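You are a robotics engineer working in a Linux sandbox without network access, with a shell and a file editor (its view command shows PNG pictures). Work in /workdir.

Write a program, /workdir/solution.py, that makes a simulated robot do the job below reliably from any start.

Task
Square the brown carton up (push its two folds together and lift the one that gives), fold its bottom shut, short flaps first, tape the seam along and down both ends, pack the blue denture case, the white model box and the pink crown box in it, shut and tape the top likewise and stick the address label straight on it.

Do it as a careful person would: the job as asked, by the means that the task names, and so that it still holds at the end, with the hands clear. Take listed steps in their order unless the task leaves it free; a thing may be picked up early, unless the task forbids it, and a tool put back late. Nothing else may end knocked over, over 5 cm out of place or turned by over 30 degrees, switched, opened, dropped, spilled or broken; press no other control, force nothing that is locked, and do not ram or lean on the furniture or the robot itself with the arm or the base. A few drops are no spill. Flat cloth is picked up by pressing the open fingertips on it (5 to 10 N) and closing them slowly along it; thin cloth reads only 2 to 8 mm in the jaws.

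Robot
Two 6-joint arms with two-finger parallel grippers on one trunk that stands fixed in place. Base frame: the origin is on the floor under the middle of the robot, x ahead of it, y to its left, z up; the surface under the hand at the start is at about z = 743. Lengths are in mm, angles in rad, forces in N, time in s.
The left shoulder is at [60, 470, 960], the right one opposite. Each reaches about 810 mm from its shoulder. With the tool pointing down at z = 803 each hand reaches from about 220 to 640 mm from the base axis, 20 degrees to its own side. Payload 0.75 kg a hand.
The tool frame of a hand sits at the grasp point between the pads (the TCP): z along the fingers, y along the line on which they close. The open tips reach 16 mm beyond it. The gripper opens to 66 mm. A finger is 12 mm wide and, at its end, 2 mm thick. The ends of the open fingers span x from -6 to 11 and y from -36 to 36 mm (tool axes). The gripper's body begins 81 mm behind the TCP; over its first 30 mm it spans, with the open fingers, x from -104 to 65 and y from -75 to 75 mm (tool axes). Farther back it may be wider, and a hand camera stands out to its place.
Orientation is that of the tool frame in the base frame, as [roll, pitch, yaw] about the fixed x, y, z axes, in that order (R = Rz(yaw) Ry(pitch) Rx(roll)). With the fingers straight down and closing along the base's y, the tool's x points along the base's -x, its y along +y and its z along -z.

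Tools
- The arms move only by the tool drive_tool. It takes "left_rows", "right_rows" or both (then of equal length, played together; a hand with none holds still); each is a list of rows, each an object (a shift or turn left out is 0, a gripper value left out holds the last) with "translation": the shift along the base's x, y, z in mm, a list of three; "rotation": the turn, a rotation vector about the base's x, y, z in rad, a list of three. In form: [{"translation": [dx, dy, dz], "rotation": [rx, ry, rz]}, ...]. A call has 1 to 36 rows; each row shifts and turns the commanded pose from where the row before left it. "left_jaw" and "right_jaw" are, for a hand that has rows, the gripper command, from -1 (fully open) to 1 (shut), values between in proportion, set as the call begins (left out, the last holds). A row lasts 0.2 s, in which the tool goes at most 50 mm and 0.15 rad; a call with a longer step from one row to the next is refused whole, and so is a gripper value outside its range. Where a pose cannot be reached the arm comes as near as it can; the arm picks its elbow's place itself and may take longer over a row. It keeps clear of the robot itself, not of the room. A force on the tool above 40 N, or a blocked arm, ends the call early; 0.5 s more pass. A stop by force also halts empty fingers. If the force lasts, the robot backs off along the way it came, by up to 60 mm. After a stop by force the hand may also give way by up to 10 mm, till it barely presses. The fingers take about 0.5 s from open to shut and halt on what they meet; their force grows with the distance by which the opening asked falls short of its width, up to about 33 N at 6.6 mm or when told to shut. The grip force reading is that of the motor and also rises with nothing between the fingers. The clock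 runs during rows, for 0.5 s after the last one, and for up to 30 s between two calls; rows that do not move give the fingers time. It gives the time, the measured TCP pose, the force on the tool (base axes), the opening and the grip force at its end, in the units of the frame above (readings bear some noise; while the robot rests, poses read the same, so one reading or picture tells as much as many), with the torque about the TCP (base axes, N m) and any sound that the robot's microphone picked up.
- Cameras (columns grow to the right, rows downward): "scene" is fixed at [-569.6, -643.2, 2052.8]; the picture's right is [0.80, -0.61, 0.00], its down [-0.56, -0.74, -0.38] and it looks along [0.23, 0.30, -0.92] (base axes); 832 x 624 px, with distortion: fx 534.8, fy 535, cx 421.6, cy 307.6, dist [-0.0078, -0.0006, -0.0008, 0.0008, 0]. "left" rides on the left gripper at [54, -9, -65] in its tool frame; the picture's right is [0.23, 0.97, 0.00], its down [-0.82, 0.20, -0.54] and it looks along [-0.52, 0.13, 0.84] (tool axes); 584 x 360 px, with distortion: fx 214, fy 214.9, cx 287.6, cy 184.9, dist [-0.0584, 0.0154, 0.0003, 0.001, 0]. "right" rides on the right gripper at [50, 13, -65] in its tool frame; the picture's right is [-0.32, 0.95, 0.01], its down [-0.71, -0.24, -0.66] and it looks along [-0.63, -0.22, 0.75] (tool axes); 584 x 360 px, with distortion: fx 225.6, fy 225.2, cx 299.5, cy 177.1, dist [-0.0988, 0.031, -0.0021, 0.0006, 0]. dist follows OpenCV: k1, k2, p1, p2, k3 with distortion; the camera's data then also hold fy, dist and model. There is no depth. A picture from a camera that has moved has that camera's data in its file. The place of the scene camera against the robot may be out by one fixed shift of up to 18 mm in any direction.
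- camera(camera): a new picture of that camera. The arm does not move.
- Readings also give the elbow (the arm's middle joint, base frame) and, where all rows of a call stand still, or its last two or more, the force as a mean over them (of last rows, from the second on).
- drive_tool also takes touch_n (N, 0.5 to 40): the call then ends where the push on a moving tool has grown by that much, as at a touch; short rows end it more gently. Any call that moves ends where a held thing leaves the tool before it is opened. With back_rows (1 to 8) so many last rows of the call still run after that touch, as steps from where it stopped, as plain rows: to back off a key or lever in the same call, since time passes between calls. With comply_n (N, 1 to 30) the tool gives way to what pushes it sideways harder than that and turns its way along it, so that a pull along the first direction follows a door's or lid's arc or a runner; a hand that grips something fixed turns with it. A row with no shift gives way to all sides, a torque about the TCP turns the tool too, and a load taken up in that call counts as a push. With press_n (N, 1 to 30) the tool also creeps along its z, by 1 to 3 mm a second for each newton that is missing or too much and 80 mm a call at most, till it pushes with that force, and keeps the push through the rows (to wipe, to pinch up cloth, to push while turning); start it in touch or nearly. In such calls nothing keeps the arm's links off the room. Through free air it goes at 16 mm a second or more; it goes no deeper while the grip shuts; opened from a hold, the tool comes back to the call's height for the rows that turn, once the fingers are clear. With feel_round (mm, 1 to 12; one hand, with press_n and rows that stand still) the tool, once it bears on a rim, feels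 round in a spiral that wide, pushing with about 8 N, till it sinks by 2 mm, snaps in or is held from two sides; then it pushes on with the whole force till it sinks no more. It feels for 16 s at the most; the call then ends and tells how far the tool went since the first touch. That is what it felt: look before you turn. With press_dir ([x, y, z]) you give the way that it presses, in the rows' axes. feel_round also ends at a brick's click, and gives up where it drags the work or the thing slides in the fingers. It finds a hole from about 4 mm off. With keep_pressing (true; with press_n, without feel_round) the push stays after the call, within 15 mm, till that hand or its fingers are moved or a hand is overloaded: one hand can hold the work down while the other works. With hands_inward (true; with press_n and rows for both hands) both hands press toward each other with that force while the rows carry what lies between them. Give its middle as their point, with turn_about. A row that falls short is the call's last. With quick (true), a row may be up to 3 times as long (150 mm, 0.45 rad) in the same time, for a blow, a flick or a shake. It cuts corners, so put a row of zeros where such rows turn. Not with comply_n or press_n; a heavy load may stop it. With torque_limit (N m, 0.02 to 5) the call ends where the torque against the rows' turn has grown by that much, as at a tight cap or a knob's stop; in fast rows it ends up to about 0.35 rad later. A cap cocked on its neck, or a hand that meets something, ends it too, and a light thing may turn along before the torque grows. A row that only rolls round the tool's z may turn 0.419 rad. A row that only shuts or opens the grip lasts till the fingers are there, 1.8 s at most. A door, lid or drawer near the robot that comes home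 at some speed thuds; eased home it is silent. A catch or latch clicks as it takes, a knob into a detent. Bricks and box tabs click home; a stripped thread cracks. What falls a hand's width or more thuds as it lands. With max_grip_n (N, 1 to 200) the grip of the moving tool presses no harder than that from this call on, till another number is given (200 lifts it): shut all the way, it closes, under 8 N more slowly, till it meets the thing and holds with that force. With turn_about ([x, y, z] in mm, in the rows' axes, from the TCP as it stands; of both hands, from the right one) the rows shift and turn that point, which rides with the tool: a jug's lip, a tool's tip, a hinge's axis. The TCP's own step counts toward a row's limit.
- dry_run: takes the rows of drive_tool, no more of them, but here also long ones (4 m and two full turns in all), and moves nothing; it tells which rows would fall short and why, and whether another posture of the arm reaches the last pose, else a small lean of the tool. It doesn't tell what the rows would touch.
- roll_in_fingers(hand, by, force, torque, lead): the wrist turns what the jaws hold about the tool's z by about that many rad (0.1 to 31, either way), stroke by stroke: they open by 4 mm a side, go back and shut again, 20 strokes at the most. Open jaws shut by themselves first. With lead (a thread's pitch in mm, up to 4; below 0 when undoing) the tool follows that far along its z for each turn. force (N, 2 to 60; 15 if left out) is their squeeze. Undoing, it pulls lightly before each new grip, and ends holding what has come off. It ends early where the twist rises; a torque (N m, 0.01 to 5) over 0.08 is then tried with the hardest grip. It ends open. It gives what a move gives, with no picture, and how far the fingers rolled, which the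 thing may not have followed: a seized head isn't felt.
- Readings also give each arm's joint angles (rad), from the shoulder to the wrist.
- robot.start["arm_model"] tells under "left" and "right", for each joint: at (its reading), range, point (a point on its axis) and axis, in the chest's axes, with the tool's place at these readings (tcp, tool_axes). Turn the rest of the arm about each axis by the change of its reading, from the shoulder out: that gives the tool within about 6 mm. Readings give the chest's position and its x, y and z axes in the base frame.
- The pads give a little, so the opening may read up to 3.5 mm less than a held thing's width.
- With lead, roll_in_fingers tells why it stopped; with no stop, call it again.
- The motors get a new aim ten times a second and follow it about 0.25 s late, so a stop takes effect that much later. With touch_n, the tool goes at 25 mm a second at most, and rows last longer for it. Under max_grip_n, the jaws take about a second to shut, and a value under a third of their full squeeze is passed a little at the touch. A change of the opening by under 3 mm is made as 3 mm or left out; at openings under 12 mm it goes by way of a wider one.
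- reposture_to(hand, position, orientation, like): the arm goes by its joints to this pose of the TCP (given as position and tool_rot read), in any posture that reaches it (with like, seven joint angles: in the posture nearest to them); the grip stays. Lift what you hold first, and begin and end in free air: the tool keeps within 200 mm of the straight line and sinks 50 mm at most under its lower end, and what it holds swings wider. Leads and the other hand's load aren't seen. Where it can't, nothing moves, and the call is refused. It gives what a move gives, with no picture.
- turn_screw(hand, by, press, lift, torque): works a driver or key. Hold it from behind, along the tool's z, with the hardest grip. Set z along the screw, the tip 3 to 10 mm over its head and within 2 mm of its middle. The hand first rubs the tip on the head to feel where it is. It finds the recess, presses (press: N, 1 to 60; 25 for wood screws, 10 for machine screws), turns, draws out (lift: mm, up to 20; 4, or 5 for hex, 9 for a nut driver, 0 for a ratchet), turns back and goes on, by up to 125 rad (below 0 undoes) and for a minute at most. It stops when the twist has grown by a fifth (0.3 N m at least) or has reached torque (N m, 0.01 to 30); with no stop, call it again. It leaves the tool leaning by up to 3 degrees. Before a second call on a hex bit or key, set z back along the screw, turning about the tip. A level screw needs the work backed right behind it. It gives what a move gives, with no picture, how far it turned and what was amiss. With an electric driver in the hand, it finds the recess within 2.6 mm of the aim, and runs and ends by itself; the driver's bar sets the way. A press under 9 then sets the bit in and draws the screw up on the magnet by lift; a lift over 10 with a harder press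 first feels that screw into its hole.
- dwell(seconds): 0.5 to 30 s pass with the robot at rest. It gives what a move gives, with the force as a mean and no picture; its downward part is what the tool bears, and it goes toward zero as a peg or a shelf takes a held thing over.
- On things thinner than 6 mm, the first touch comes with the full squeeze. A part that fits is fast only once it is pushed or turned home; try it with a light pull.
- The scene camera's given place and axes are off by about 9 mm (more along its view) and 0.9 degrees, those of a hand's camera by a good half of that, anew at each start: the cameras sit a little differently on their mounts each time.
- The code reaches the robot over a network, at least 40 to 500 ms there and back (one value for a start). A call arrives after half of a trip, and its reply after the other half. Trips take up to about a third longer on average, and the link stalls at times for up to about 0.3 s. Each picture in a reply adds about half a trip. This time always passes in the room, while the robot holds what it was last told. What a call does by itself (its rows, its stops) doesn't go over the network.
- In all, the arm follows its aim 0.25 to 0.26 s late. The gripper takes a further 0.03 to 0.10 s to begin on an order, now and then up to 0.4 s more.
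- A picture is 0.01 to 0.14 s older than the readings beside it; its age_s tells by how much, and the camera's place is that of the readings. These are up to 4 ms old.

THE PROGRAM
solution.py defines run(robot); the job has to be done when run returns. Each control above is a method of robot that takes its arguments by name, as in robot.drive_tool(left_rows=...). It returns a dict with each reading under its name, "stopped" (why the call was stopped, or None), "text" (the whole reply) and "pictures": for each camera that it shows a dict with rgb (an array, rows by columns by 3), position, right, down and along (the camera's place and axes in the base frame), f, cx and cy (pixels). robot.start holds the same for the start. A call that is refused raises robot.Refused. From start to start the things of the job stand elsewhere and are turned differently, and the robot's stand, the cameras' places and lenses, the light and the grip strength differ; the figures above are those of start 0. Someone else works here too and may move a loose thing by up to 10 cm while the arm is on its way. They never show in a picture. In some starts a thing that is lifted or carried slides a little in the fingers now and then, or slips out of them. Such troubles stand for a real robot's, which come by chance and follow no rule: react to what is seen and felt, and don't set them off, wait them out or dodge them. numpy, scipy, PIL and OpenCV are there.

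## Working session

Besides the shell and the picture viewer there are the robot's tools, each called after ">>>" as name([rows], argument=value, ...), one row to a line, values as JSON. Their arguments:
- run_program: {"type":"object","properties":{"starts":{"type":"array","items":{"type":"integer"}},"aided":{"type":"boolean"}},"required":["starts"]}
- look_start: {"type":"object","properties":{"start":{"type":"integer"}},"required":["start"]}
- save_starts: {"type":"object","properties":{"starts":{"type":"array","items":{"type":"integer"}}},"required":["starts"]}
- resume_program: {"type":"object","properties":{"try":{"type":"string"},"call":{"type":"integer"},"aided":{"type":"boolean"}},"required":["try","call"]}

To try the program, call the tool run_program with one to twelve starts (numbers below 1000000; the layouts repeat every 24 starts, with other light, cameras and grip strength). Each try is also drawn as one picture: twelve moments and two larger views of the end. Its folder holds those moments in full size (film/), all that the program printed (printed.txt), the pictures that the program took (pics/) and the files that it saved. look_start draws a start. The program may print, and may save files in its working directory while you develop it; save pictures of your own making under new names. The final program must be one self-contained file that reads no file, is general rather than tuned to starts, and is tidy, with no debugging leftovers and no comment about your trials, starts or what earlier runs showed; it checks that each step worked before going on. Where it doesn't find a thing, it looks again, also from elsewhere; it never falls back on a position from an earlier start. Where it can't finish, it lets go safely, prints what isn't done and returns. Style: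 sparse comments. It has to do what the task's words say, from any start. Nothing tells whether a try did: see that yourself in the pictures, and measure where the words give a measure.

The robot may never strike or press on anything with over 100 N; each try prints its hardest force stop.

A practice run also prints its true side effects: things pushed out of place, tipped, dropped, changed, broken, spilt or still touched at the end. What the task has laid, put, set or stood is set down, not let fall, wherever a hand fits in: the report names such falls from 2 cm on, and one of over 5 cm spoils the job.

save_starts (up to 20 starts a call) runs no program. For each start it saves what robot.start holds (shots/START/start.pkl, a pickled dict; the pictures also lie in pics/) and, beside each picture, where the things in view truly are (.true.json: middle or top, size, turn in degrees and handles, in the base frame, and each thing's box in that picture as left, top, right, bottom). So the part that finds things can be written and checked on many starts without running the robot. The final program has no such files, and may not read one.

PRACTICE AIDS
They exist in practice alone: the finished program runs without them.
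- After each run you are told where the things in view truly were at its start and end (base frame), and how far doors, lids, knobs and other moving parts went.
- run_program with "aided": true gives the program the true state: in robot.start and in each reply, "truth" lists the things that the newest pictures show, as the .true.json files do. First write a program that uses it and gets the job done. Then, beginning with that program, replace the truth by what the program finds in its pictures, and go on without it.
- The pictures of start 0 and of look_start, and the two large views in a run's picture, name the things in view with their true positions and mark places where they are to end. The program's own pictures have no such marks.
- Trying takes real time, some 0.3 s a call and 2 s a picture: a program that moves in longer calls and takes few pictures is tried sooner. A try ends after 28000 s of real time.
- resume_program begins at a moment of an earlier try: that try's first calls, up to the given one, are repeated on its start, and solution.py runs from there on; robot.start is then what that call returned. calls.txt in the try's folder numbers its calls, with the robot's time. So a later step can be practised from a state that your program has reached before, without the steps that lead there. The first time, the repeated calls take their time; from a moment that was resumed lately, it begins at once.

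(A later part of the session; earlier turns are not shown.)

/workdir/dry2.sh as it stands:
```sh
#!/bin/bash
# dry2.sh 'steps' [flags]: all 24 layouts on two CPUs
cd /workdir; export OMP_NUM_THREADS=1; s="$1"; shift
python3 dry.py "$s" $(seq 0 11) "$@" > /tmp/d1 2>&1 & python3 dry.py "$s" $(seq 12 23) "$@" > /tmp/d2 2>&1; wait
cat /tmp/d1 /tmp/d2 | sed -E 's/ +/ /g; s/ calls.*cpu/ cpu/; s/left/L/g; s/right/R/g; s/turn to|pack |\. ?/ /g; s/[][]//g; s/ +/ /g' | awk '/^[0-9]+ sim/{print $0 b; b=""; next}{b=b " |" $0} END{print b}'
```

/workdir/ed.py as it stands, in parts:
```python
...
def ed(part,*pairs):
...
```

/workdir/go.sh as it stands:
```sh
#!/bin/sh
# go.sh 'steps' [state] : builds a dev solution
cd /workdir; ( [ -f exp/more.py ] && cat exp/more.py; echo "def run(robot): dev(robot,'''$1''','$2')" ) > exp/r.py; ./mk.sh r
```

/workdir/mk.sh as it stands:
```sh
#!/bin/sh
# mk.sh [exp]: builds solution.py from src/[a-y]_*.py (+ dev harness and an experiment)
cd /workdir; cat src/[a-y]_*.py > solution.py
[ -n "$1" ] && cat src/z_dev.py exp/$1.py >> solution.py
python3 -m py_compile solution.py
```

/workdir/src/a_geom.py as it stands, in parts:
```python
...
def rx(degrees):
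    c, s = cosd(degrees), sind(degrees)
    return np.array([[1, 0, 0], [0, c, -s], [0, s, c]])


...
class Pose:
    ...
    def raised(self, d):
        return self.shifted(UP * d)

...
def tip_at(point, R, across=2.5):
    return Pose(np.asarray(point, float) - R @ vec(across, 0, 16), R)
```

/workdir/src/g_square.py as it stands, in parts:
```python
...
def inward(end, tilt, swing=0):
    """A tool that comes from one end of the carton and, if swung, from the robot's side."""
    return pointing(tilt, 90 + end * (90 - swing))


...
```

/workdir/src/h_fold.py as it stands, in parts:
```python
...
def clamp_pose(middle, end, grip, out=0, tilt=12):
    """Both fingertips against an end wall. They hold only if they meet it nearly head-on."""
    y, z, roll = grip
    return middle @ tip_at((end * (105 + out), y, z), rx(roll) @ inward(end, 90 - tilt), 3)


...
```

```bash
cd /workdir && cat src/h_fold.py && cat dry.py dry_more.py
```

```text
# ---------------------------------------------------------------- turning over and folding

def clamp_pose(middle, end, grip, out=0, tilt=12):
    """Both fingertips against an end wall. They hold only if they meet it nearly head-on."""
    y, z, roll = grip
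    return middle @ tip_at((end * (105 + out), y, z), rx(roll) @ inward(end, 90 - tilt), 3)


def clamping_way(stages, end, grip):
    return ([clamp_pose(stages[0], end, grip, 22, 28).raised(60), clamp_pose(stages[0], end, grip, 13, 16)]
            + [clamp_pose(stage, end, grip) for stage in stages]
            + [clamp_pose(stages[-1], end, grip, 15, 18), clamp_pose(stages[-1], end, grip, 32, 30).raised(90)])


def short_flap_pose(rim, end, angle, off=0):
    tilt = np.interp(angle, (26, 78, 86, 100), (82, 30, 30, 46))
    point = vec(102 * end, 0, -3.5) + ry(-end * angle) @ vec(end * (2 + off), 0, 40)
    return rim @ tip_at(point, inward(end, tilt), 3 + 5 * np.clip((tilt + angle - 90) / 4, -1, 1))


def pinch_pose(rim, end, angle, up=4, back=0, inset=0):
    """Fingers astride the foot of a long flap, the inner one on the short flap."""
    return (rim @ Pose((66 * end, (72 - inset) * end, 0), rx(end * angle)) @ tip_at(up * UP, inward(end, 47))).ahead(-back)


def long_flap_pose(rim, end, side, angle, off=0):
    """The back of a finger against a long flap."""
    point = vec(20 * end, 72 * side, 0) + rx(side * angle) @ vec(0, side * (2 + off), 55 - angle / 7)
    tilt = np.interp(norm((rim @ (EY * 72 * side) - SHOULDER * (1, -end, 1))[:2]), (680, 750), (40, 56))
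    return rim @ tip_at(point + EY * side * 9 * min(1, 2.5 * cosd(angle)), inward(end, tilt, 10 * (side < 0)), 8)


def long_flap_push(rim, side, angle):
    return rim.R @ rx(side * angle) @ EY * -side


class Folding(Bench):
    def plan_turn(self, carton, spot):
        grip = (-38, 5) if not carton.lying else (-19, 38) if carton.lower else (-5, 38)
        rolls = (74, 66, 82, 58, 90) if carton.lying and carton.lower else (45, 60, 33)
        height = carton.middle(carton.x).p[2] - self.floor
        near, far = HEIGHT / 2 + FLAP * (carton.flaps[NEAR] < 45), HEIGHT / 2 + FLAP * (not carton.lower)
        bulk = span((0, -74, -far - 1), (0, 74, near + 1)).corners @ rx(90 * carton.lying).T
        start = frame(carton.x) @ Pose(EX * sind(carton.x[4]) * grip[carton.lying])
        stages = []
        for t, lift in [(0, 12), (0, 55)] + [(t, 55) for t in np.linspace(0, 1, 7)[1:]] + [(1, 12), (1, 0)]:
            stage = start.toward(spot, t) @ Pose(R=rx(-90 * t))
            stages.append(stage.raised(lift - (bulk @ stage.R[2]).min()))
        return self.clamping_ways([start.raised(height)] + stages, [(*grip, roll) for roll in rolls])

    def plan_slide(self, spot):
        stages = [frame(self.carton.x).toward(spot, t) for t in np.linspace(0, 1, 10)] + [spot]
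        return self.clamping_ways(stages, [(0, 74, 0)])

    def clamping_ways(self, stages, grips):
        found = self.both(lambda e: choose((clamping_way(stages, e, grip) for grip in grips),
                                           lambda way: self.margin({self.arms[e > 0]: way}, 'carton', gap=60)))
        return {arm: way for arm, (way, _) in found.items()}, min(margin for _, margin in found.values())

    def turn_over(self, spots, later):
        """Takes the carton between both hands and gives it a quarter turn away from the robot. Tells whether it turned."""
        spot, margin = choose(spots, lambda s: m - 50 if (m := later(s)) < 0 else min(m, self.plan_turn(self.carton, s)[1]))
        trace('turn to', spot.p[:2], round(spot.yaw), round(margin))
        outcomes = self.carton.turned(spot), self.carton
        self.attempt(lambda: self.clamp(self.plan_turn(self.carton, spot)[0]))
        self.things['carton'] += outcomes[0].blocks(outcomes[0].x)
        views = self.look(outcomes[0].middle(outcomes[0].x).p, self.arms, 370)
        self.carton, _ = choose(outcomes, lambda carton: carton.find(views, None, self.floor)[1], 0.5)
        self.locate_carton()
        return self.carton is outcomes[0]

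    def clamp(self, ways):
        self.reach(ways, 60)
        self.move({arm: way[1] for arm, way in ways.items()})
        self.settle(*self.arms, within=2)
        self.move({arm: way[2] for arm, way in ways.items()}, 5)
        for first, last in ((2, 2), (3, 5), (6, 8), (9, 11), (12, 12)):
            squeeze = 4.5 * unit(ways[self.right][last].p - ways[self.left][last].p)
            self.move({arm: way[first:last + 1] for arm, way in ways.items()}, 6 if first == last else 15, hold=2 * (first == last),
                      pushes=self.both(lambda e: -e * squeeze))
        self.press(self.both(lambda e: NONE))
        self.move({arm: way[13:] for arm, way in ways.items()}, 15)

    def folding_ways(self, rim, sides=1):
        return [self.both(lambda e: [short_flap_pose(rim, e, 0, 35)] + [short_flap_pose(rim, e, a) for a in (0, 45, 86, 100)]),
                self.both(lambda e: [pinch_pose(rim, e, 0).raised(100)] + [pinch_pose(rim, e, a) for a in (0, 45)]),
                self.both(lambda e: [long_flap_pose(rim, e, sides * e, 20, 25).ahead(-60)]
                          + [long_flap_pose(rim, e, sides * e, a) for a in (20, 90)])]

    def fold_short_flaps(self):
        rim = self.carton.rim
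        self.reach(self.folding_ways(rim)[0], 62)
        self.move(self.both(lambda e: short_flap_pose(rim, e, 0, 10)))
        self.settle(*self.arms, within=2)
        self.move(self.both(lambda e: short_flap_pose(rim, e, 0)), 5)
        for angles, force in (((12, 24), 3), ((36, 48), 4), ((58, 68), 4.5), ((77, 86), 5), ((93, 100), 5.5)):
            self.move(self.both(lambda e: [short_flap_pose(rim, e, a) for a in angles]), 7,
                      pushes=self.both(lambda e: rim.R @ ry(-e * angles[1]) @ EX * -force * e))
        self.bear_down(9)
        self.move(self.both(lambda e: [short_flap_pose(rim, e, a, 3) for a in (80, 65)]), 10,
                  pushes=self.both(lambda e: NONE))
        self.lift(90)
        self.put(self.carton, changed(self.carton.x, [5 + LEFT, 5 + RIGHT], 48))

    def shove(self, poses, ways, force):
        """Moves soft arms against a springy flap, adding force until they arrive. Returns that force."""
        self.move(poses, 7, pushes={arm: way * force for arm, way in ways.items()})
        for _ in range(3):
            lag = np.mean([arm.lag @ way for arm, way in ways.items()])
            if abs(lag) < 3 or self.stopped:
                break
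            force = np.clip(force + 0.8 * lag / np.mean([arm.spring(arm.goal_q, way) @ way for arm, way in ways.items()]), 0, 10)
            self.press({arm: way * force for arm, way in ways.items()}, 1)
        if lag > 20 and force == 10:
            raise Failed('a long flap jams')
        return force

    def start_long_flaps(self):
        """Holds the short flaps down while the long ones are bent over them, and creases the near one."""
        left, right = self.arms
        rim = self.carton.rim
        rest = {-1: self.carton.flaps[NEAR], 1: self.carton.flaps[FAR]}
        pinch = lambda angle, *how: self.both(lambda e: pinch_pose(rim, e, max(angle, rest[e]), *how))
        self.reach(self.folding_ways(rim)[1], 30)
        self.move(pinch(0, 84, 6, 3))
        self.settle(left, right)
        self.move(pinch(0, 22, 7, 3), 12)
        self.move(pinch(0, 3, 0, 3), 8, pushes=self.both(lambda e: -4.5 * UP))
        self.bear_down(10)
        self.move(pinch(0), gaps=self.both(lambda e: 0), hold=3, max_grip_n=200)
        for angle in (24, 36, 47):
            self.move(pinch(angle), spin=0.07)
            if max(left.width, right.width) > 10:
                self.move(pinch(0), spin=0.07)
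                raise Failed('a long flap jams')
        self.move({left: pinch(22)[left]}, pushes={left: NONE})
        self.jaws({left: 20}, 2)
        self.move({left: pinch(22, 100, 10)[left]}, 20)
        self.move({left: [long_flap_pose(rim, -1, -1, 20, 30).ahead(-50).raised(15), long_flap_pose(rim, -1, -1, 20, 12)]}, gaps={left: 14})
        force = 4
        for angle in (40, 65, 88):
            force = self.shove({left: long_flap_pose(rim, -1, -1, angle)}, {left: long_flap_push(rim, -1, angle)}, force + 1)
        self.move({left: [long_flap_pose(rim, -1, -1, 50, 20).ahead(-back) for back in (0, 90)]}, 12, pushes={left: NONE})
        self.move({right: pinch(22)[right]}, pushes={right: NONE})
        self.jaws({right: 20}, 2)
        self.move({right: pinch(22, 100, 10)[right]}, 20)
        self.put(self.carton, vec(*self.carton.x[:5], 80, 80, 44, 22))

    def crease_long_flaps(self):
        rim, force = self.carton.rim, 4
        sides, _ = choose((1, -1), lambda k: self.margin(self.folding_ways(rim, k)[2], 'carton'), 12)
        rest = {-sides: self.carton.flaps[NEAR], sides: self.carton.flaps[FAR]}
        self.reach(self.folding_ways(rim, sides)[2], 14)
        self.move(self.both(lambda e: long_flap_pose(rim, e, sides * e, rest[e], 14)))
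        for part in (0.15, 0.45, 0.75, 1):
            angles = {e: a + part * (88 - a) for e, a in rest.items()}
            force = self.shove(self.both(lambda e: long_flap_pose(rim, e, sides * e, angles[e])),
                               self.both(lambda e: long_flap_push(rim, sides * e, angles[e])), force + 0.7)
        self.move(self.both(lambda e: long_flap_pose(rim, e, sides * e, 50, 20)), 12, pushes=self.both(lambda e: NONE))
        self.lift(50)
        self.put(self.carton, vec(*self.carton.x[:5], 85, 85, 44, 44))

    def fold_flaps(self):
        """Creases all four flaps, the short ones first, going by the angles at which they are seen to rest."""
        for _ in range(9):
            short, long = self.carton.flaps[:NEAR], self.carton.flaps[NEAR:]
            if long.min() > 34:
                return
            if long.max() > 28:
                self.attempt(self.crease_long_flaps)
            else:
                self.attempt(self.start_long_flaps if short.min() > 28 or long.max() > 12 else self.fold_short_flaps)
            self.locate_carton()
        raise Failed('the flaps do not fold')

"""kinematic dry run from data/jN.pkl (or a run state): dry.py 'steps' N|path ..."""
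exec(open('/workdir/t1.py').read())
def where(): return [f'{f.name}:{f.lineno}' for f in traceback.extract_stack() if f.filename[-12:-3].strip('/') and '/src/' in f.filename and 'b_arm' not in f.filename and 'z_dev' not in f.filename][-2:]
class Fake:
    class Refused(Exception): pass
    rows=calls=pics=0
def arrive(a,q): a.goal_q=q; a.raw_q=q-a.offset; a.raw=a.fk(a.raw_q); a.width=a.gap
def play(self,tracks,pushes=None,gaps=None,hold=0,**o):
    n=max([len(t) for t in tracks.values()]+[0]); at=lambda a,i:(tracks.get(a) or [a.goal_q])[min(i,len(tracks.get(a) or [0])-1)]; Fake.rows+=n+hold+2.5; Fake.calls+=1
    for a,v in (gaps or {}).items(): a.gap=a.width=v
    cl=[clearance(self.left.balls(at(self.left,i)),[self.right.balls(at(self.right,i))]) for i in range(0,n,2)]
    if cl and min(cl)<4: print('    arms %.0f'%min(cl),where())
    for a,t in tracks.items():
        if not t: continue
        r=[a.room(q) for q in t]; i=int(np.argmin(r)); j=abs(np.diff([a.goal_q]+t,axis=0)).max(); w=min(abs(q[4]) for q in t)
        if r[i]<.02 or j>.65 or w<.12 and not o.get('hop'): print('   ',a.name,'room %.2f jump %.2f wrist %.2f'%(r[i],j,w),deg(t[i]).round(),where())
        B=[a.balls(q) for q in t[::-2]]
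        for name,th in self.things.items():
            if name not in('carton',) and th and (c:=clearance(B,th).min())<-9 and '-c' in sys.argv: print('   ',a.name,name,round(c),where())
        arrive(a,t[-1])
    return True
Rig.play=play; Rig.hop=lambda s,a,q:play(s,{a:between(a.goal_q,q)},hop=1)
def pictures(s,*arms): Fake.pics+=len(arms); return [None]*len(arms)
Bench.pictures=pictures
for c in (Carton,Box,Gun,Label): c.find=lambda s,*a:(s.x,1)
if os.path.exists('/workdir/dry_more.py'): exec(open('/workdir/dry_more.py').read())
if '-v' not in sys.argv: trace=lambda *a:a[0] in('turn to','label','trouble')+('pack',)*('-p' in sys.argv) and print('  ',*a)
for s in sys.argv[2:]:
    if s[0]=='-': continue
    job=undump(f'data/j{s}.pkl') if s.isdigit() else undump(f'runs/{s}.pkl')[0]; job.robot=Fake; t=time.process_time(); Fake.rows=Fake.calls=Fake.pics=0
    for a in job.arms: arrive(a,a.goal_q)
    try:
        for step in sys.argv[1].split(): eval('job.'+step+'()'*('(' not in step))
    except Failed as e: print('   FAILED',step,e,[f.name+':%d'%f.lineno for f in traceback.extract_tb(e.__traceback__)[2:]])
    print(s,'sim %.0fs calls %d pics %d cpu %.1f'%(Fake.rows*.2,Fake.calls,Fake.pics,time.process_time()-t))
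HeldGun.find=lambda s,v:(changed(s.x,4,0),1)
class _O:
    def __init__(s,*a,**k): pass
    def refine(s,x,*a): return x,1
    def sweep(s,x,*a): return [x]
Outline=_O
_p=Rig.play
def _play(s,tracks,pushes=None,gaps=None,**o):
    r=_p(s,tracks,pushes,gaps,**o); s.heard='rip snap'; names=[f.name for f in traceback.extract_stack()]
    if 'take_gun' in names and s.right.gap==0: s.right.width=20
    return r
Rig.play=_play
Taping.bare_spots=lambda s:(setattr(s.carton,"taped",True),s.put(s.carton,changed(s.carton.x,range(5,9),90)),s.locate_carton(),[s.look(s.carton.rim @ (-104 * a.side, 0, -10), [a], 290, 2, (40, 48, 32)) for a in s.free_arms()],vec())[-1]
def inverted(s):
    s.carton=s.carton.turned(next(s.spots(s.work_cost,range(-100,-40,8)))); s.put(s.carton,changed(s.carton.x,range(5,9),90)); s.carton.taped=True
    for a in s.arms: arrive(a,a.ik(Pose((300,480*a.side,1060),pointing(0)),vec(0,0,2,0,1,0)))
Job.inverted=inverted
_p2=Rig.play
def _play2(s,*a,**o):
    r=_p2(s,*a,**o)
    if 'pack' in [f.name for f in traceback.extract_stack()]:
        for a in s.arms:
            if a.gap==0: a.width=getattr(s,"ww",50)
    return r
Rig.play=_play2
_bn=Packing.bring_near
def bn(s,b):
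    s.n=getattr(s,'n',0)+1
    if s.n>4: raise Failed('too many relays')
    _bn(s,b)
Packing.bring_near=bn
Rig.hop=lambda s,a,q:Rig.play(s,{a:between(a.goal_q,q)},hop=1)
_pu=Packing.pick_up
def pu(s,b,a,g): s.ww=box_width(b.x[4:],g); _pu(s,b,a,g)
Packing.pick_up=pu
_O.best=lambda s,x,o:x
_lf=Label.find
Label.find=lambda s,v,a,f:(changed(s.x,3,job.carton.x[3]) if f>job.floor+5 else s.x,1)
_cl=Folding.clamp
def cl(s,ways):
    for a,w in ways.items():
        m,tr=a.plan(w,s.around('carton'),60)
        if m<3:
            r=[a.room(q) for q in tr]; B=[a.balls(q,60) for q in tr]
            print('   CL',a.name,'room',round(min(r)*100),'at',int(np.argmin(r)),[(k[:5],round(v.min()),f'{v.argmin()}/{len(v)}') for k in s.things if k!='carton' and (v:=clearance(B,s.things[k])).min()<3])
    _cl(s,ways)
Folding.clamp=cl
```

```bash
cd /workdir && cat /tmp/d1 /tmp/d2 | grep -E "slide|CL|sim" | sed -E 's/ +/ /g' | cut -c1-150; cat ed.py
```

```text
 turn to slide [360. -80.] -82 15
0 sim 1174s calls 502 pics 105 cpu 7.4
 turn to slide [ 360. -100.] -82 18
1 sim 1124s calls 478 pics 103 cpu 8.2
 turn to slide [ 380. -100.] -76 16
2 sim 1220s calls 522 pics 115 cpu 9.1
 turn to slide [360. -80.] -82 17
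3 sim 1253s calls 546 pics 115 cpu 17.6
 turn to slide [ 420. -120.] -82 22
4 sim 1207s calls 518 pics 115 cpu 10.9
 turn to slide [ 420. -160.] -94 -62
 CL right room 28 at 12 [('tape ', -15, '8/17')]
5 sim 1238s calls 539 pics 115 cpu 8.9
 turn to slide [ 360. -140.] -88 8
6 sim 1110s calls 478 pics 103 cpu 18.4
 turn to slide [ 380. -100.] -94 -48
 CL right room 19 at 3 [('tape ', -12, '3/17')]
 turn to slide [ 380. -100.] -82 22
7 sim 1200s calls 511 pics 109 cpu 18.1
 CL left room 34 at 13 [('stand', 1, '2/17'), ('white', 0, '13/17')]
 CL right room 33 at 5 [('tape ', 0, '13/17')]
 turn to slide [ 360. -120.] -94 -19
 CL right room 46 at 12 [('tape ', -5, '9/17')]
 turn to slide [ 360. -120.] -94 -19
 turn to slide [ 360. -120.] -94 -19
8 sim 1194s calls 515 pics 107 cpu 18.9
 turn to slide [ 380. -100.] -82 21
9 sim 1269s calls 551 pics 115 cpu 10.4
 turn to slide [420. -80.] -76 18
10 sim 1099s calls 479 pics 103 cpu 6.4
 turn to slide [340. -80.] -82 -66
 CL right room 27 at 3 [('tape ', -16, '2/17')]
 turn to slide [ 320. -100.] -82 5
11 sim 1172s calls 495 pics 105 cpu 22.3
 turn to slide [ 360. -180.] -82 18
12 sim 1158s calls 491 pics 107 cpu 11.6
 turn to slide [ 360. -100.] -82 17
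13 sim 1187s calls 508 pics 111 cpu 10.0
 turn to slide [360. -80.] -82 16
14 sim 1194s calls 518 pics 111 cpu 11.2
15 sim 1195s calls 515 pics 113 cpu 11.6
 turn to slide [360. -80.] -82 17
16 sim 1129s calls 478 pics 103 cpu 19.5
 turn to slide [ 360. -120.] -94 -26
 CL right room 46 at 3 [('tape ', -7, '8/17')]
 turn to slide [ 360. -120.] -82 6
 CL right room 45 at 12 [('tape ', 2, '2/17')]
17 sim 1242s calls 531 pics 113 cpu 21.7
 turn to slide [ 360. -100.] -82 17
18 sim 1233s calls 532 pics 113 cpu 10.6
 turn to slide [ 380. -100.] -82 -61
 CL right room 33 at 3 [('tape ', -15, '7/17')]
19 sim 1237s calls 522 pics 115 cpu 10.5
 turn to slide [ 360. -100.] -82 15
20 sim 1176s calls 494 pics 107 cpu 10.8
 turn to slide [380. -80.] -82 -61
 CL right room 41 at 3 [('tape ', -15, '8/17')]
21 sim 1229s calls 524 pics 115 cpu 17.6
 CL left room 42 at 2 [('blue ', -1, '14/17'), ('white', -2, '14/17')]
 CL right room 28 at 13 [('tape ', -5, '14/17')]
 turn to slide [360. -80.] -82 -26
 CL right room 27 at 12 [('tape ', -7, '7/17')]
22 sim 1101s calls 476 pics 103 cpu 13.1
 turn to slide [ 400. -120.] -88 19
23 sim 1232s calls 530 pics 115 cpu 9.3
import glob
def ed(part,*pairs):
    f=glob.glob(f'/workdir/src/{part}_*.py')[0]; s=open(f).read()
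    for a,b in zip(pairs[::2],pairs[1::2]):
        if isinstance(a,tuple):
            assert s.count(a[0])==1,(s.count(a[0]),a[0]); i=s.index(a[0]); j=s.index(a[1],i+1) if a[1] else len(s); s=s[:i]+b+s[j:]
        else:
            assert s.count(a)==1,(s.count(a),a); s=s.replace(a,b)
    open(f,'w').write(s)
```

```bash
cd /workdir && cat src/i_tape.py
```

```text
# ---------------------------------------------------------------- taping

def gun_arc(gun, angle, tilt, slip):
    """The hand that holds the lying gun up by its handle while its nose stays on the table."""
    drawn = np.clip(norm((gun.p - SHOULDER * (1, -1, 1))[:2]) - 560, 0, 140) * min(angle / 36, 1)
    return gun @ Pose(vec(10 - drawn, 36, -28) + ry(angle) @ vec(slip - 246, 0, 24), pointing(tilt)).ahead(-13)


def gun_pose(rim, x, z, nose):
    """The gun with its roller at x and z in the plane of the seam, its nose swung from down toward the right end."""
    return rim @ Pose((x, 0, z), ry(90 - nose) @ rx(-90))


def tent_pose(rim, z):
    return rim @ tip_at((-72, 0, z + 2), inward(-1, 36), 8)


def rest_pose(rim, z=0):
    return rim @ tip_at((-15, -57, z + 2), inward(-1, 55, 55), 8)


SHOWN = 60, 85, -20


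class Taping(Bench):
    def taping_ways(self, rim, x=HeldGun.x):
        stroke = ((-132, -43, -2), (-138, 20, -25), (30, 10, -30), SHOWN, (128, 10, -86), (114, -26, -88), (225, -20, -74))
        grip = HeldGun.grip(x)
        return [{self.left: [tent_pose(rim, 60), tent_pose(rim, 0)], self.right: [gun_pose(rim, *s) @ grip for s in stroke]},
                {self.left: [rest_pose(rim, 60), rest_pose(rim)]}]

    def carry_gun(self, play=0):
        grips = [self.held.grip(changed(self.held.x, 3, self.held.x[3] + d)) for d in {-play, 0, play}]
        self.right.load = np.vstack([carried(grip.inv(), self.held.bulk) for grip in grips])

    def take_gun(self):
        """Stands the gun on its nose and lifts it by the end of its handle."""
        right, gun = self.right, self.gun
        self.held = HeldGun(right)

        def plan():
            arc = [gun_arc(gun.pose(gun.x), a, np.interp(a, (0, 40, 90), (5, 15, 49)), self.held.x[0]) for a in range(0, 91, 10)]
            return [arc[0].raised(110), arc[0].raised(45)] + arc + [arc[-1].raised(60)]

        self.reach({right: plan()}, 46)
        for above in (45, 26):
            self.move({right: plan()[2].raised(above)})
            self.confirm(gun, right)
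        way = plan()
        for pose in (way[2].raised(26), way[2]):
            self.move({right: pose}, 10)
            self.settle(right)
        self.jaws({right: 0}, 4, max_grip_n=200)
        if not 15 < right.width < 30:
            self.jaws({right: 50})
            raise Failed('the fingers have missed the tape gun')
        del self.things[gun.name]
        right.least_width = 15
        for right.weight, part in ((3, way[3:7]), (0, way[7:-1]), (4.5, way[-1:])):
            self.move({right: part}, 18, hold=1)
        self.carry_gun(12)
        self.station(self.left, y=350)
        shown = gun_pose(self.carton.rim, *SHOWN) @ self.held.grip(self.held.x)
        self.reach({right: [shown] + self.taping_ways(self.carton.rim)[0][right]})

    def swing_gun(self):
        """Tilts the hand until the gun's weight has swung it to an angle that suits the arm."""
        right, rim = self.right, self.carton.rim
        self.measure_gun()
        for more in range(27, 55, 5):
            short = HeldGun.x[3] - self.held.x[3]
            if abs(short) < 5 or abs(short) < 13 and right.plan(self.taping_ways(rim, self.held.x)[0][right])[0] > 8:
                break
            pivot = Pose(right.goal.ahead(-120).p, rim.R)
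            tilted = pivot @ Pose(R=rx(short + more * np.sign(short))) @ pivot.inv() @ right.goal
            self.move({right: tilted.raised(30 * (short < 0))}, spin=0.06, hold=3)
            self.measure_gun()

    def lay_gun(self):
        """Sets the gun down on its nose at a slant and lowers its handle."""
        right, place, (slip, _, _, swing) = self.right, self.gun.pose(self.gun_home), self.held.x[:4]
        arcs = ([gun_arc(place, a, np.interp(a, (0, top), (last, swing - top)), slip) for a in np.linspace(top, 0, 15)]
                for top in (70, 62, 54) for last in (40, 50, 30, 58, 20, 10, 0))
        right.load = NO_LOAD
        arc, margin = choose(arcs, lambda poses: self.margin({right: [poses[0].raised(55)] + poses}, gap=46), 15)
        trace('lay', round(margin), [round(deg(np.arccos(-p.R[2, 2]))) for p in (arc[0], arc[-1])])
        self.carry_gun(20)
        self.reach({right: [arc[0].raised(55)] + arc})
        self.settle(right, within=3)
        right.load = NO_LOAD
        for right.weight, part, step in ((3, arc[:1], 8), (1, arc[1:], 18)):
            self.move({right: part}, step, hold=1)
        right.unload()
        self.jaws({right: 46})
        self.lift(50, right)
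        self.put(self.gun, self.gun_home)

    def measure_gun(self):
        """Shows the gun to the left hand's camera."""
        self.guide(self.carton.rim, [SHOWN], step=25)
        views = []
        for attempt in range(3):
            views += self.look(self.carton.rim @ (40, 0, 135), [self.left], 370, attempt, (24, 16, 34))
            if attempt:
                x, share = self.held.find(views)
                trace('held', x.round(), round(share, 2), true_grip(self))
                if share > SURE:
                    self.held.x = x
                    self.carry_gun(x[3])
                    self.guide(self.carton.rim, [SHOWN], step=25)
                    return
        raise Failed('the tape gun is not to be seen in the hand')

    def guide(self, rim, stops, push=(0, 0), step=8, pry=None, hold=0):
        """Takes the roller through the stops. Returns what was heard."""
        if pry is not None:
            self.held.x[4] = pry
        grip, self.heard = self.held.grip(self.held.x), ''
        way = filled([self.right.goal @ grip.inv()] + [gun_pose(rim, *stop) for stop in stops], 500, 0.08)
        self.move({self.right: [gun @ grip for gun in way[1:]]}, step, hold=hold,
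                  pushes={self.right: rim.R @ vec(push[0], 0, push[1])})
        return self.heard

    def stick(self, rim, clear, touching, push, pry):
        """Presses the roller on, a little to either side if need be, until the tape takes. Returns that line."""
        loose = self.held.x[4]
        for harder, y in ((1, 0), (1.2, 0), (1.15, 9), (1.15, -9)):
            line = rim @ Pose(EY * y)
            self.guide(line, [clear], pry=loose)
            self.settle(self.right, within=2)
            if 'rip' in self.guide(line, [touching], vec(*push) * harder, 6, pry * harder, 4):
                trace('stick', touching, harder, y)
                return line
        self.guide(rim, [clear], pry=loose)

    def stroke(self, line, *stops):
        """Rolls along the top, and again with more force if no tape is heard to come off."""
        for force in (9, 12):
            self.guide(line, stops[:1], (0, -force), 6, hold=2)
            if 'rip' in self.guide(line, stops[1:], (1, -force), 6) or force == 12:
                return
            trace('stroke again')
            self.guide(line, [changed(stop, 1, 45) for stop in stops[::-1]], step=14)

    def hold_flaps(self):
        left, rim = self.left, self.carton.rim
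        self.reach({left: [tent_pose(rim, 75).ahead(-30), tent_pose(rim, 0)]}, OPEN)
        self.move({left: tent_pose(rim, 55)})
        self.settle(left)
        self.move({left: tent_pose(rim, 18)}, 6, pushes={left: -8 * UP})
        self.move({left: tent_pose(rim, 0)}, 6, pushes={left: -14 * UP}, gaps={left: 36}, hold=2)

    def hold_edge(self):
        left, rim = self.left, self.carton.rim
        self.reach({left: [rest_pose(rim, 30).ahead(-40), rest_pose(rim)]}, 14)
        self.move({left: rest_pose(rim, 16)})
        self.settle(left, within=2)
        self.move({left: rest_pose(rim)}, 5, pushes={left: -14 * UP}, hold=1)

    def let_go(self):
        self.move({self.left: [self.left.goal.raised(25), self.left.goal.raised(50).ahead(-50)]}, 12, pushes={self.left: NONE})

    def tape_right(self):
        """Tapes from the middle of the seam over the right end and down."""
        rim = self.carton.rim
        self.hold_flaps()
        if line := self.stick(rim, (22, 35, -30), (22, 12, -30), (0, -7), -1):
            self.stroke(line, (22, 12, -30), (50, 12, -18), (96, 12, -18))
            self.guide(line, [(128, 16, -35), (132, 6, -82)], step=14, pry=-3)
            line = line @ Pose(-5 * EY)
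            for z in (-24, -42, -60):
                self.guide(line, [(128, z, -82)])
                self.settle(self.right, within=2)
                self.guide(line, [(114, z, -82)], (-5, 0), 6, -6, 3)
                trace('wall', z, round(self.right.lag @ rim.R[:, 0]), self.heard)
                if self.right.lag @ rim.R[:, 0] < 3 or z == -60:
                    break
                self.guide(line, [(128, z, -82)], pry=-3)
            self.guide(line, [(114, max(z - 36, -76), -82)], (-6, 0), 4, hold=1)
            self.guide(rim, [(150, -45, -76), (225, -35, -68), (215, 70, -30)], step=14)
        self.let_go()

    def tape_left(self):
        """Tapes up the left end and along the seam."""
        rim = self.carton.rim
        self.hold_edge()
        over = [(-100, 50, -28), (-138, 20, -25), (-138, -10, -15)]
        self.guide(rim, over, step=25)
        if line := self.stick(rim, (-132, -43, -6), (-114, -43, -4), (5, 0), 10):
            self.guide(line, [(-114, -10, -6)], (5, 0), 4, hold=1)
            trace('up', self.heard)
            self.guide(line, [(-124, -2, -12), (-114, 22, -16), (-92, 24, -16)], step=12, pry=1)
            self.settle(self.right, within=2)
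            self.stroke(rim, (-90, 12, -16), (56, 12, -16))
            self.guide(rim, [(60, 60, -30), (180, 70, -30)], step=20)
        else:
            self.guide(rim, over[::-1], step=25)
        self.let_go()

    def bare_spots(self):
        """The places along the seam and down the ends, from the middle, that show no tape."""
        self.carton.taped = True
        self.put(self.carton, changed(self.carton.x, range(5, 9), 90))
        views, rim = self.locate_carton(), self.carton.rim
        for arm in self.free_arms():
            views += self.look(rim @ (-104 * arm.side, 0, -10), [arm], 290, 2, (40, 48, 32))
        along = np.array([s for s in range(-144, 145, 4) if not 96 < abs(s) < 112])
        down = np.maximum(abs(along) - 104, 0)
        path = np.column_stack([np.clip(along, -104, 104), 0 * along, -down])
        normals = np.where(down[:, None] > 0, np.sign(along)[:, None] * EX, UP) @ rim.R.T
        votes = 0
        for view in views:
            tone, seen = view.pick(view.tone, rim @ (path + vec(-12, -6, 6, 12, -44, -36, 36, 44)[:, None, None] * EY))
            warmth, facing = tone[..., 1:].sum(-1), (unit(view.pose.p - rim @ path) * normals).sum(1)
            votes += seen.all(0) * np.maximum(facing, 0) ** 2 * (warmth[:4].mean(0) - warmth[4:].mean(0) - 0.2)
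        self.carton.taped = (votes[abs(along) < 100] > 0).mean() > 0.15
        return along[votes <= 0]

    def tape_ends(self, ends):
        if not len(self.right.load):
            self.take_gun()
        for end in ends:
            self.swing_gun()
            self.locate_carton()
            (self.tape_right if end > 0 else self.tape_left)()
            if not self.carton.taped:
                trace('bare', self.bare_spots())
            if not self.carton.taped:
                raise Failed('the tape does not take')

    def put_gun_away(self):
        self.attempt(self.measure_gun)
        if len(self.right.load):
            self.attempt(self.lay_gun)

    def tape(self):
        ends = [1, -1]
        for _ in range(7):
            if self.attempt(lambda: self.tape_ends(ends)):
                self.put_gun_away()
            if not len(self.right.load):
                self.search(self.gun)
                bare = self.bare_spots()
                trace('bare', bare)
                ends = [end for end in (1, -1) if (end * (bare - 30) > 0).any()]
                if not ends:
                    return
        raise Failed('the tape does not cover the seam')
```

```bash
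cd /workdir && export OMP_NUM_THREADS=1 && python3 - <<'E'
from ed import ed
ed('h',('def clamp_pose','def short_flap_pose'),'''def clamp_pose(middle, end, grip, out=0, steeper=0):
    """Both fingertips against an end wall. They bear a load only if they meet it nearly head-on."""
    y, z, roll, tilt = grip
    return middle @ tip_at((end * (105 + out), y, z), rx(roll) @ inward(end, 90 - tilt - steeper), 3)


def clamping_way(stages, end, grip):
    return ([clamp_pose(stages[0], end, grip, 22, 16).raised(60), clamp_pose(stages[0], end, grip, 13, 4)]
            + [clamp_pose(stage, end, grip) for stage in stages]
            + [clamp_pose(stages[-1], end, grip, 15, 6), clamp_pose(stages[-1], end, grip, 32, 18).raised(90)])


''','[(*grip, roll) for roll in rolls]','[(*grip, roll, 12) for roll in rolls]','[(0, 74, 0)]','[(0, 72, 0, tilt) for tilt in (12, 22, 33)]')
E
./dry2.sh "$(cut -d' ' -f2- ALL) finish" >/dev/null; cat /tmp/d1 /tmp/d2 | grep -E "slide|CL|FAIL|arms|room" | sed -E 's/ +/ /g' | cut -c1-150
```

```text
 turn to slide [360. -80.] -82 15
 turn to slide [ 360. -100.] -82 18
 turn to slide [ 380. -100.] -76 16
 turn to slide [360. -80.] -82 17
 turn to slide [ 420. -120.] -82 22
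 turn to slide [ 420. -100.] -76 20
 turn to slide [ 360. -140.] -88 8
 turn to slide [ 380. -100.] -82 22
 CL left room 34 at 13 [('stand', 1, '2/17'), ('white', 0, '13/17')]
 CL right room 33 at 5 [('tape ', 0, '13/17')]
 turn to slide [ 380. -100.] -82 16
 turn to slide [ 380. -100.] -82 21
 turn to slide [420. -80.] -76 18
 turn to slide [ 320. -100.] -82 5
 turn to slide [ 360. -180.] -82 18
 turn to slide [ 360. -100.] -82 17
 turn to slide [360. -80.] -82 16
 turn to slide [360. -80.] -82 17
 turn to slide [ 380. -120.] -82 15
 turn to slide [ 360. -100.] -82 17
 turn to slide [ 380. -100.] -76 17
 turn to slide [ 360. -100.] -82 15
 turn to slide [360. -80.] -82 16
 CL left room 42 at 2 [('blue ', -1, '14/17'), ('white', -2, '14/17')]
 CL right room 28 at 13 [('tape ', -5, '14/17')]
 turn to slide [360. -80.] -82 13
 turn to slide [ 400. -120.] -88 19
```

```bash
cd /workdir && cat src/j_pack.py src/k_label.py
```

```text
# ---------------------------------------------------------------- packing

SLOT, LEAN, DEPTH = 39, 13, 16


def entry_y(tilt):
    """How far past the carton's middle the fingertips must be for the hand's camera to clear the long flap."""
    return 107 * sind(tilt) + 63 * cosd(tilt) - 62


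def box_grip(size, heading, pitch):
    """The hand on a box, in the box's frame."""
    length = size[heading % 180 // 90]
    ahead = np.clip(entry_y(pitch) + length / 2 - 58, 0, length / 2 - 15) if pitch < 35 else 16 - length / 3
    return Pose(R=rz(heading)) @ tip_at((ahead, 0, max(size[2] - DEPTH, 11)), pointing(pitch))


def picking_way(hand):
    return [hand.ahead(-60).raised(50), hand.ahead(-50).raised(15), hand.ahead(-18).raised(12), hand]


def edging_way(hand, width, side):
    """For a box nearly as wide as the jaws: one finger goes down first and nudges it clear of the other."""
    across, tip = side * hand.R[:, 1], Pose(hand @ (2.5, side * OPEN / 2, 16))
    leaning = tip @ Pose(R=Rotation.from_rotvec(rad(16) * np.cross(UP, across)).as_matrix()) @ tip.inv() @ hand
    return [pose.shifted(across * (out - (OPEN - width) / 2) + UP * up)
            for pose, out, up in ((leaning, 8, 28), (leaning, 8, 7), (leaning, -1, 7), (hand, -3, 3), (hand, -3, 0))]


def box_load(size, grip):
    return carried(grip.inv(), np.column_stack([CORNERS * (size / 2 - 8) + UP * size[2] / 2, np.full(8, 12)]))


def box_width(size, grip):
    return abs(grip.R[:, 1]) @ size


class Packing(Bench):
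    def __init__(self, robot):
        super().__init__(robot)
        self.packed, self.in_hand = {}, None

    def packing_way(self, box, arm, grip, slot, side):
        """The hand's way down between the flaps. The small box goes onto the low one."""
        base, low = frame(self.carton.x), self.boxes[0]
        tilt = np.clip(deg(np.arccos(-grip.R[2, 2])), 14, 28)
        x, support = SLOT * slot, 2 * BOARD
        if box is self.boxes[2]:
            x = np.clip(self.packed[low][0], -SLOT, SLOT) if low in self.packed else x
            support += low.x[6]
        y = side * entry_y(tilt)
        pose = lambda x, y, z, lean: tip_at((x, y, z), ry(-lean) @ pointing(tilt, 90 * side))
        corners = (pose(0, 0, 0, LEAN * slot) @ grip.inv() @ Block(Pose(UP * box.x[6] / 2), box.x[4:])).corners
        z, middle = max(support - corners[:, 2].min() - 2, 59 - tilt), -corners[:, 1].mean()
        stops = ((10 * arm.side, middle, 218, 22 * arm.side), (10 * arm.side, middle, 170, 16 * arm.side),
                 (8 * arm.side, y + 3 * side, 130, 8 * arm.side), (14 * slot, y + 3 * side, z + 42, 2 * slot),
                 (x, y + 2 * side, z + 24, LEAN * slot), (x, y, z, LEAN * slot))
        return [base @ pose(*stop) for stop in stops]

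    def grips(self, box, pitches):
        return [box_grip(box.x[4:], heading, pitch) for pitch in pitches for heading in range(0, 360, 90 if box.x[4] < 55 else 180)]

    def picking_margin(self, box, spot, arm, grip):
        load, arm.load, gap = arm.load, box_load(box.x[4:], grip), min(box_width(box.x[4:], grip) + 20, OPEN)
        margin = self.margin({arm: picking_way(spot @ grip)}, box.name, 'table', gap=gap)
        arm.load = load
        return min(margin, arm.plan([spot @ grip], self.things['table'], gap)[0] + 5)

    def plan_packing(self, box, spot):
        """The arm, grip, slot and side that get the box from the spot into the carton, and their margin."""
        taken = [np.sign(self.packed[other][0]) for other in self.boxes[:2] if other in self.packed]
        slots = (taken + [1])[:1] if box is self.boxes[2] else [slot for slot in (-1, 1) if slot not in taken]

        def entry(arm, grip):
            return choose(itertools.product(slots, (1, -1)),
                          lambda how: self.margin({arm: self.packing_way(box, arm, grip, *how)}, 'carton'))

        (arm, grip), margin = choose(
            ((arm, grip) for grip in self.grips(box, (22, 16, 28, 10, 34, 3)) for arm in self.arms),
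            lambda o: m - 50 if (m := self.picking_margin(box, spot, *o)) < 0 else min(m, entry(*o)[1]))
        return (arm, grip, *entry(arm, grip)[0]), margin

    def plan_fetching(self, box):
        """The arms and grips with which the box can be picked up at all, the best first."""
        options = [(min(self.picking_margin(box, frame(box.x), arm, grip), 8) - 5 * (grip.R[2, 2] > -0.8), arm, grip)
                   for grip in self.grips(box, (10, 0, 22, 33, -12, 45, 55, 65)) for arm in self.arms]
        return sorted(options, key=lambda option: -option[0])

    def pick_up(self, box, arm, grip):
        way = lambda: picking_way(frame(box.x) @ grip)
        self.reach({arm: way()}, OPEN)
        for stop in (1, 2):
            self.move({arm: way()[stop]}, 20)
            self.settle(arm, within=(3, 1)[stop - 1])
            self.confirm(box, arm)
        down, width = way()[3:], box_width(box.x[4:], grip)
        if width > OPEN - 12:
            ways = (edging_way(down[0], width, side) for side in (1, -1))
            edging, margin = choose(ways, lambda poses: self.margin({arm: poses}, box.name, 'table'), 12)
            down = edging if margin > 0 else down
        elif width < OPEN - 24:
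            self.jaws({arm: width + 20}, 1)
        for pose in down:
            self.move({arm: pose}, 6, hold=1)
            if arm.lag[2] < -7:
                raise Failed(f'a finger has landed on the {box.name}')
            self.settle(arm, within=2.5, tries=1)
        self.jaws({arm: 0}, 6, max_grip_n=15)
        trace('picked', box.name, arm.name, box.x[4:].round(), arm.width, len(down))
        if abs(arm.width - width) > 6:
            self.jaws({arm: OPEN})
            raise Failed(f'the fingers have missed the {box.name}')
        del self.things[box.name]
        arm.load, arm.least_width, self.in_hand = box_load(box.x[4:], grip), 15, (box, arm, grip)
        self.move({arm: way()[2::-1]}, 15)

    def set_down(self, way):
        """Carries the box along the way, lets go and comes back."""
        box, arm, grip = self.in_hand
        self.reach({arm: way})
        for part in (way[:1], way[1:-3], way[-3:-1]):
            self.move({arm: part}, 14)
            if norm(arm.lag) > 12:
                self.move({arm: way[0]}, 14)
                raise Failed(f'the {box.name} is held up on its way down')
            self.settle(arm, within=2, tries=2)
        self.move({arm: way[-1]}, 4, hold=1)
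        lies = arm.pose @ grip.inv()
        box.x = changed(box.x, range(4), (*lies.p, lies.yaw))
        self.in_hand = None
        arm.unload()
        self.jaws({arm: min(arm.width + 14, OPEN)}, max_grip_n=200)
        self.move({arm: way[-2::-1]}, 12)

    def set_on_table(self, spot):
        box, _, grip = self.in_hand
        self.set_down(picking_way((spot @ grip).raised(-1)))
        self.put(box, changed(box.x, 2, self.floor))

    def bring_near(self, box):
        """Moves a box to a spot on the table from which one of the hands can pack it."""
        def cost(placed, yaw):
            outline = placed(rim_points(*box.x[4:6] / 2))
            packer = self.left if distance(self.left, self.carton.x[:3]) < 595 else self.right
            far = [distance(arm, placed(NONE)[:, 0]) for arm in (options[0][0], packer)]
            return (beyond(np.max(far, axis=0), 540, 50) + beyond(-self.table_room(outline).min(1), -15, 5)
                    + beyond(-self.elbow_room(outline, box.name).min(1), -25, 8)
                    + beyond(-clearance(np.insert(placed(UP * 50), 3, 0, -1), self.things['carton']), -110, 20))

        options = self.plan_fetching(box)
        if options[0][0] < -10:
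            raise Failed(f'the {box.name} is out of reach')
        options = [option[1:] for option in options[:6] if option[0] >= min(options[0][0] - 2, 5)]
        carrier = lambda spot: choose(options, lambda option: self.picking_margin(box, spot, *option))
        spot, margin = choose(self.spots(cost, range(0, 360, 20), 25),
                              lambda s: m - 150 if (m := carrier(s)[1]) < 0 else min(m, self.plan_packing(box, s)[1]), 8, 150)
        arm, grip = carrier(spot)[0]
        trace('pack', 'relay', box.name[:5], arm.name, round(deg(np.arccos(-grip.R[2, 2]))), spot.p[:2], round(margin))
        self.station(self.other(arm))
        self.pick_up(box, arm, grip)
        self.set_on_table(spot)
        self.locate(box, [arm])

    def look_inside(self, box):
        """Notes the box as packed if it is seen to lie in the carton."""
        base, views = frame(self.carton.x), []
        peeks = lambda arm, side: [base @ tip_at((x, 8 * side, 150), ry(-16 * arm.side) @ pointing(0, 90 * side)) for x in (-20, 20)]
        arms = sorted(self.arms, key=lambda arm: norm(arm.pose.p - base.p))
        (arm, side), _ = choose(itertools.product(arms, (1, -1)), lambda o: self.margin({o[0]: peeks(*o)}, 'carton'))
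        for pose in peeks(arm, side):
            self.reach({arm: [pose]}, OPEN)
            views += self.pictures(arm)
        for support in [0] + [other.x[6] for other in self.packed if box is self.boxes[2]]:
            x, share = box.find(views, (base.p - 110, base.p + 110), self.floor + 7 + support)
            place = base.inv() @ x[:3]
            trace('inside', box.name, place.round(), round(share, 2))
            if share > SURE and (abs(place[:2]) < (85, 60)).all():
                self.packed[box] = place
                break
        self.lift(70, arm)

    def put_back(self, box):
        if self.in_hand and self.in_hand[0] is box and len(self.in_hand[1].load):
            self.attempt(lambda: self.set_on_table(frame(box.x)))

    def recover(self, box):
        """Puts back a box that is still in the hand, or finds out where it has got to."""
        self.put_back(box)
        self.in_hand = None
        self.locate_carton()
        if box.name not in self.things:
            box.tumbled = True
            self.look_inside(box)
        if box not in self.packed:
            self.search(box)

    def pack_box(self, box, arm, grip, slot, side):
        self.station(self.other(arm))
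        self.pick_up(box, arm, grip)
        self.locate_carton()
        self.station(self.other(arm))
        self.set_down(self.packing_way(box, arm, grip, slot, side))
        self.look_inside(box)
        if box not in self.packed:
            raise Failed(f'the {box.name} is not to be seen in the carton')

    def pack(self):
        moved = []
        for _ in range(14):
            ready = [box for box in self.boxes[:2 + (self.boxes[0] in self.packed)] if box not in self.packed]
            if not ready:
                return
            (box, (plan, _)), margin = choose(((b, self.plan_packing(b, frame(b.x))) for b in ready),
                                              lambda o: o[1][1] + 6 * moved.count(o[0]), 4)
            if margin >= 4:
                trace('pack', box.name[:5], plan[0].name, round(deg(np.arccos(-plan[1].R[2, 2]))), *plan[2:], round(margin))
            else:
                box = choose(ready, lambda b: self.plan_fetching(b)[0][0], 4)[0]
                moved.append(box)
            if not self.attempt(lambda: self.pack_box(box, *plan) if margin >= 4 else self.bring_near(box)):
                self.recover(box)
        raise Failed('the boxes do not get into the carton')


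# ---------------------------------------------------------------- labelling

def label_grip(base, x, z, pitch, roll):
    return base @ tip_at((x, 0, z), pointing(90 - pitch, 0, roll))


def laying_way(place, roll):
    """The hand that lowers the label about its far end."""
    arc = [label_grip(place, 57 - 100 * cosd(a), 100 * sind(a) + 2, 22, roll) for a in (36, 25, 12, 3)]
    return [arc[0].raised(50), arc[0].raised(15)] + arc


def dab_pose(place, x, z=0):
    return place @ tip_at((x, 0, z + 2), inward(1, 25), 8)


class Labelling(Bench):
    def label_place(self, rim):
        return rim @ Pose(22 * EY)

    def peeling_way(self, pitch, roll):
        stops = ((-40, 80), (-25, 20), (-15, 0), (14, 0), (16, 15), (22, 40), (35, 75), (35, 130))
        return [label_grip(frame(self.label.x), x - 57, z, pitch, roll) for x, z in stops]

    def plan_label(self, rim):
        """The pitch and roll of the hand that takes the label from the feeder to the shut carton, and their margin."""
        place, shut = self.label_place(rim), Block(rim.raised(-HEIGHT / 2), (LENGTH + 8, WIDTH + 8, HEIGHT))
        around = self.around(self.label.name, 'feeder', 'carton') + [shut]
        return choose(itertools.product((35, 42, 28, 48), (90, -90)), lambda how: min(
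            self.left.plan(self.peeling_way(*how), around, 26)[0], self.margin({self.left: laying_way(place, how[1])}, 'carton', gap=0)))

    def take_label(self, pitch, roll):
        left = self.left
        self.reach({left: self.peeling_way(pitch, roll)}, OPEN)
        self.move({left: self.peeling_way(pitch, roll)[1]})
        self.confirm(self.label, left)
        way = self.peeling_way(pitch, roll)
        self.move({left: way[2]}, gaps={left: 26}, hold=2)
        self.settle(left)
        self.move({left: way[3]}, 6)
        self.settle(left)
        self.jaws({left: 0}, 4, max_grip_n=200)
        del self.things[self.label.name]
        left.load = vec(*[(x, -roll / 90 * z / 5, z, 22) for x in (-20, 20) for z in (30, 65, 100)])
        self.move({left: way[4:]}, 6, hold=1)

    def straightened(self, place):
        """The place at which to aim so that the label, as it is seen to sit in the fingers, comes to lie straight."""
        shape = lambda x: [frame(x) @ Pose(R=ry(x[4]) @ rz(x[5])) @ block for block in Label.blocks(vec(43, 0, 0, 0))]
        x, views = vec(*self.left.pose @ (2.5, 0, 16), place.yaw, 35, 0), []
        for attempt in range(3):
            views += self.look(place @ (0, 0, 40), [self.right], 250, attempt)
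            outline = Outline(shape, x, views, step=5)
            options = [x + vec(*place.R @ (0.8 * out, side, -0.6 * out), 0, pitch, turn) for out in (-6, 0, 6) for side in (-6, 0, 6)
                       for pitch in range(-12, 13, 4) for turn in range(-24, 25, 3)]
            seen, share = outline.refine(outline.best(x, options), (5, 5, 5, 0, 5, 5))
            trace('held label', (seen - x).round(), round(share, 2))
            if attempt and share > SURE:
                return place.shifted((x[:3] - seen[:3]) * (1, 1, 0)) @ Pose(-43 * EX, rz(-seen[5])) @ Pose(43 * EX)
        self.left.unload()
        raise Failed('the label is not in the hand')

    def lay_label(self):
        left, right = self.arms
        (pitch, roll), margin = self.plan_label(self.carton.rim)
        trace('label', pitch, roll, round(margin))
        self.station(right)
        if not len(left.load):
            self.locate(self.label, [left])
            self.take_label(pitch, roll)
        self.locate_carton()
        place = self.label_place(self.carton.rim)
        self.reach({left: laying_way(place, roll)})
        self.move({left: laying_way(place, roll)[1]})
        way = laying_way(self.straightened(place), roll)
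        self.reach({right: [dab_pose(place, 48, 60), dab_pose(place, 20), dab_pose(place, -48)]}, 44)
        self.move({left: way[1]})
        self.settle(left)
        self.move({left: way[2:]}, 8)
        self.move({right: dab_pose(place, 20, 12)})
        self.move({right: dab_pose(place, 20)}, 5, pushes={right: -10 * UP}, hold=1)
        left.unload()
        self.move({left: left.goal.raised(5)}, gaps={left: 12}, hold=3)
        self.move({left: left.goal.shifted(place.R @ (-35, 0, 0))}, 6)
        self.move({left: left.goal.shifted(place.R @ (-70, 0, 70))}, 15)
        for x in (0, -24, -48, 48):
            self.move({right: [right.goal.raised(14), dab_pose(place, x, 14)]}, 14, pushes={right: NONE})
            self.move({right: dab_pose(place, x)}, 5, pushes={right: -8 * UP}, hold=1)
        self.lift(80, right)

    def stick_label(self):
        for _ in range(3):
            self.attempt(self.lay_label)
            if not len(self.left.load):
                views, rim = self.locate_carton() + self.look(self.carton.rim.p, self.arms, 280), self.carton.rim
                x, share = self.label.find(views, (rim.p - 120, rim.p + 120), rim.p[2] + 3 - FEEDER)
                trace('label at', (rim.inv() @ x[:3]).round(), round(wrap(x[3] - rim.yaw, 180), 1), round(share, 2))
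                if share > SURE:
                    if abs(wrap(x[3] - rim.yaw, 180)) > 8:
                        raise Failed('the label is askew')
                    return
        raise Failed('the label does not get onto the carton')
```

```bash
cd /workdir && ./go.sh "$(cat ALL) finish" && rm -rf /tmp/src076 && cp -r src /tmp/src076 && tail -3 solution.py && df -h . | tail -1 && du -sh runs && cat tr.sh lg.sh
```

```text
    c, h = job.right.pose.inv() @ vec(*t['centre']), job.right.pose.inv() @ vec(*t['handles'][0]); d = c - h
    return 'true swing %.0f pry %.0f h %s' % (deg(np.arctan2(d[2], -d[0])), deg(np.arcsin(d[1] / norm(d)) - np.arctan2(17, 93)), h.round())
def run(robot): dev(robot,'''survey square stand_on_top fold_flaps tape lay_on_side stand_upright pack make_closable fold_flaps tape stick_label finish''','')
/dev/vda        252G  5.3G   76G   7% /
3.3G	runs
#!/bin/bash
# tr.sh run starts(comma list or *) [pattern]: trace lines of the runs
cd /workdir; for s in ${2//,/ }; do [ "$2" = all ] && s='*'; for d in runs/$1_start$s; do echo "## ${d#runs/}"; grep -E '^#[0-9]+ (>|REFUSED|   stopped)' $d/log.txt | grep -E "${3:-.}" | sed 's/^#//; s/ > / /; s/; the commanded.*//; s/(the readings.*//; s/see carton/c/' | cut -c1-150; done; done
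#!/bin/bash
# lg.sh run start from to : log lines of these calls
awk -v a=$3 -v b=$4 '{n=substr($1,2)+0; if(n>=a&&n<=b) print substr($0,2,170)}' /workdir/runs/$1_start$2/log.txt
```

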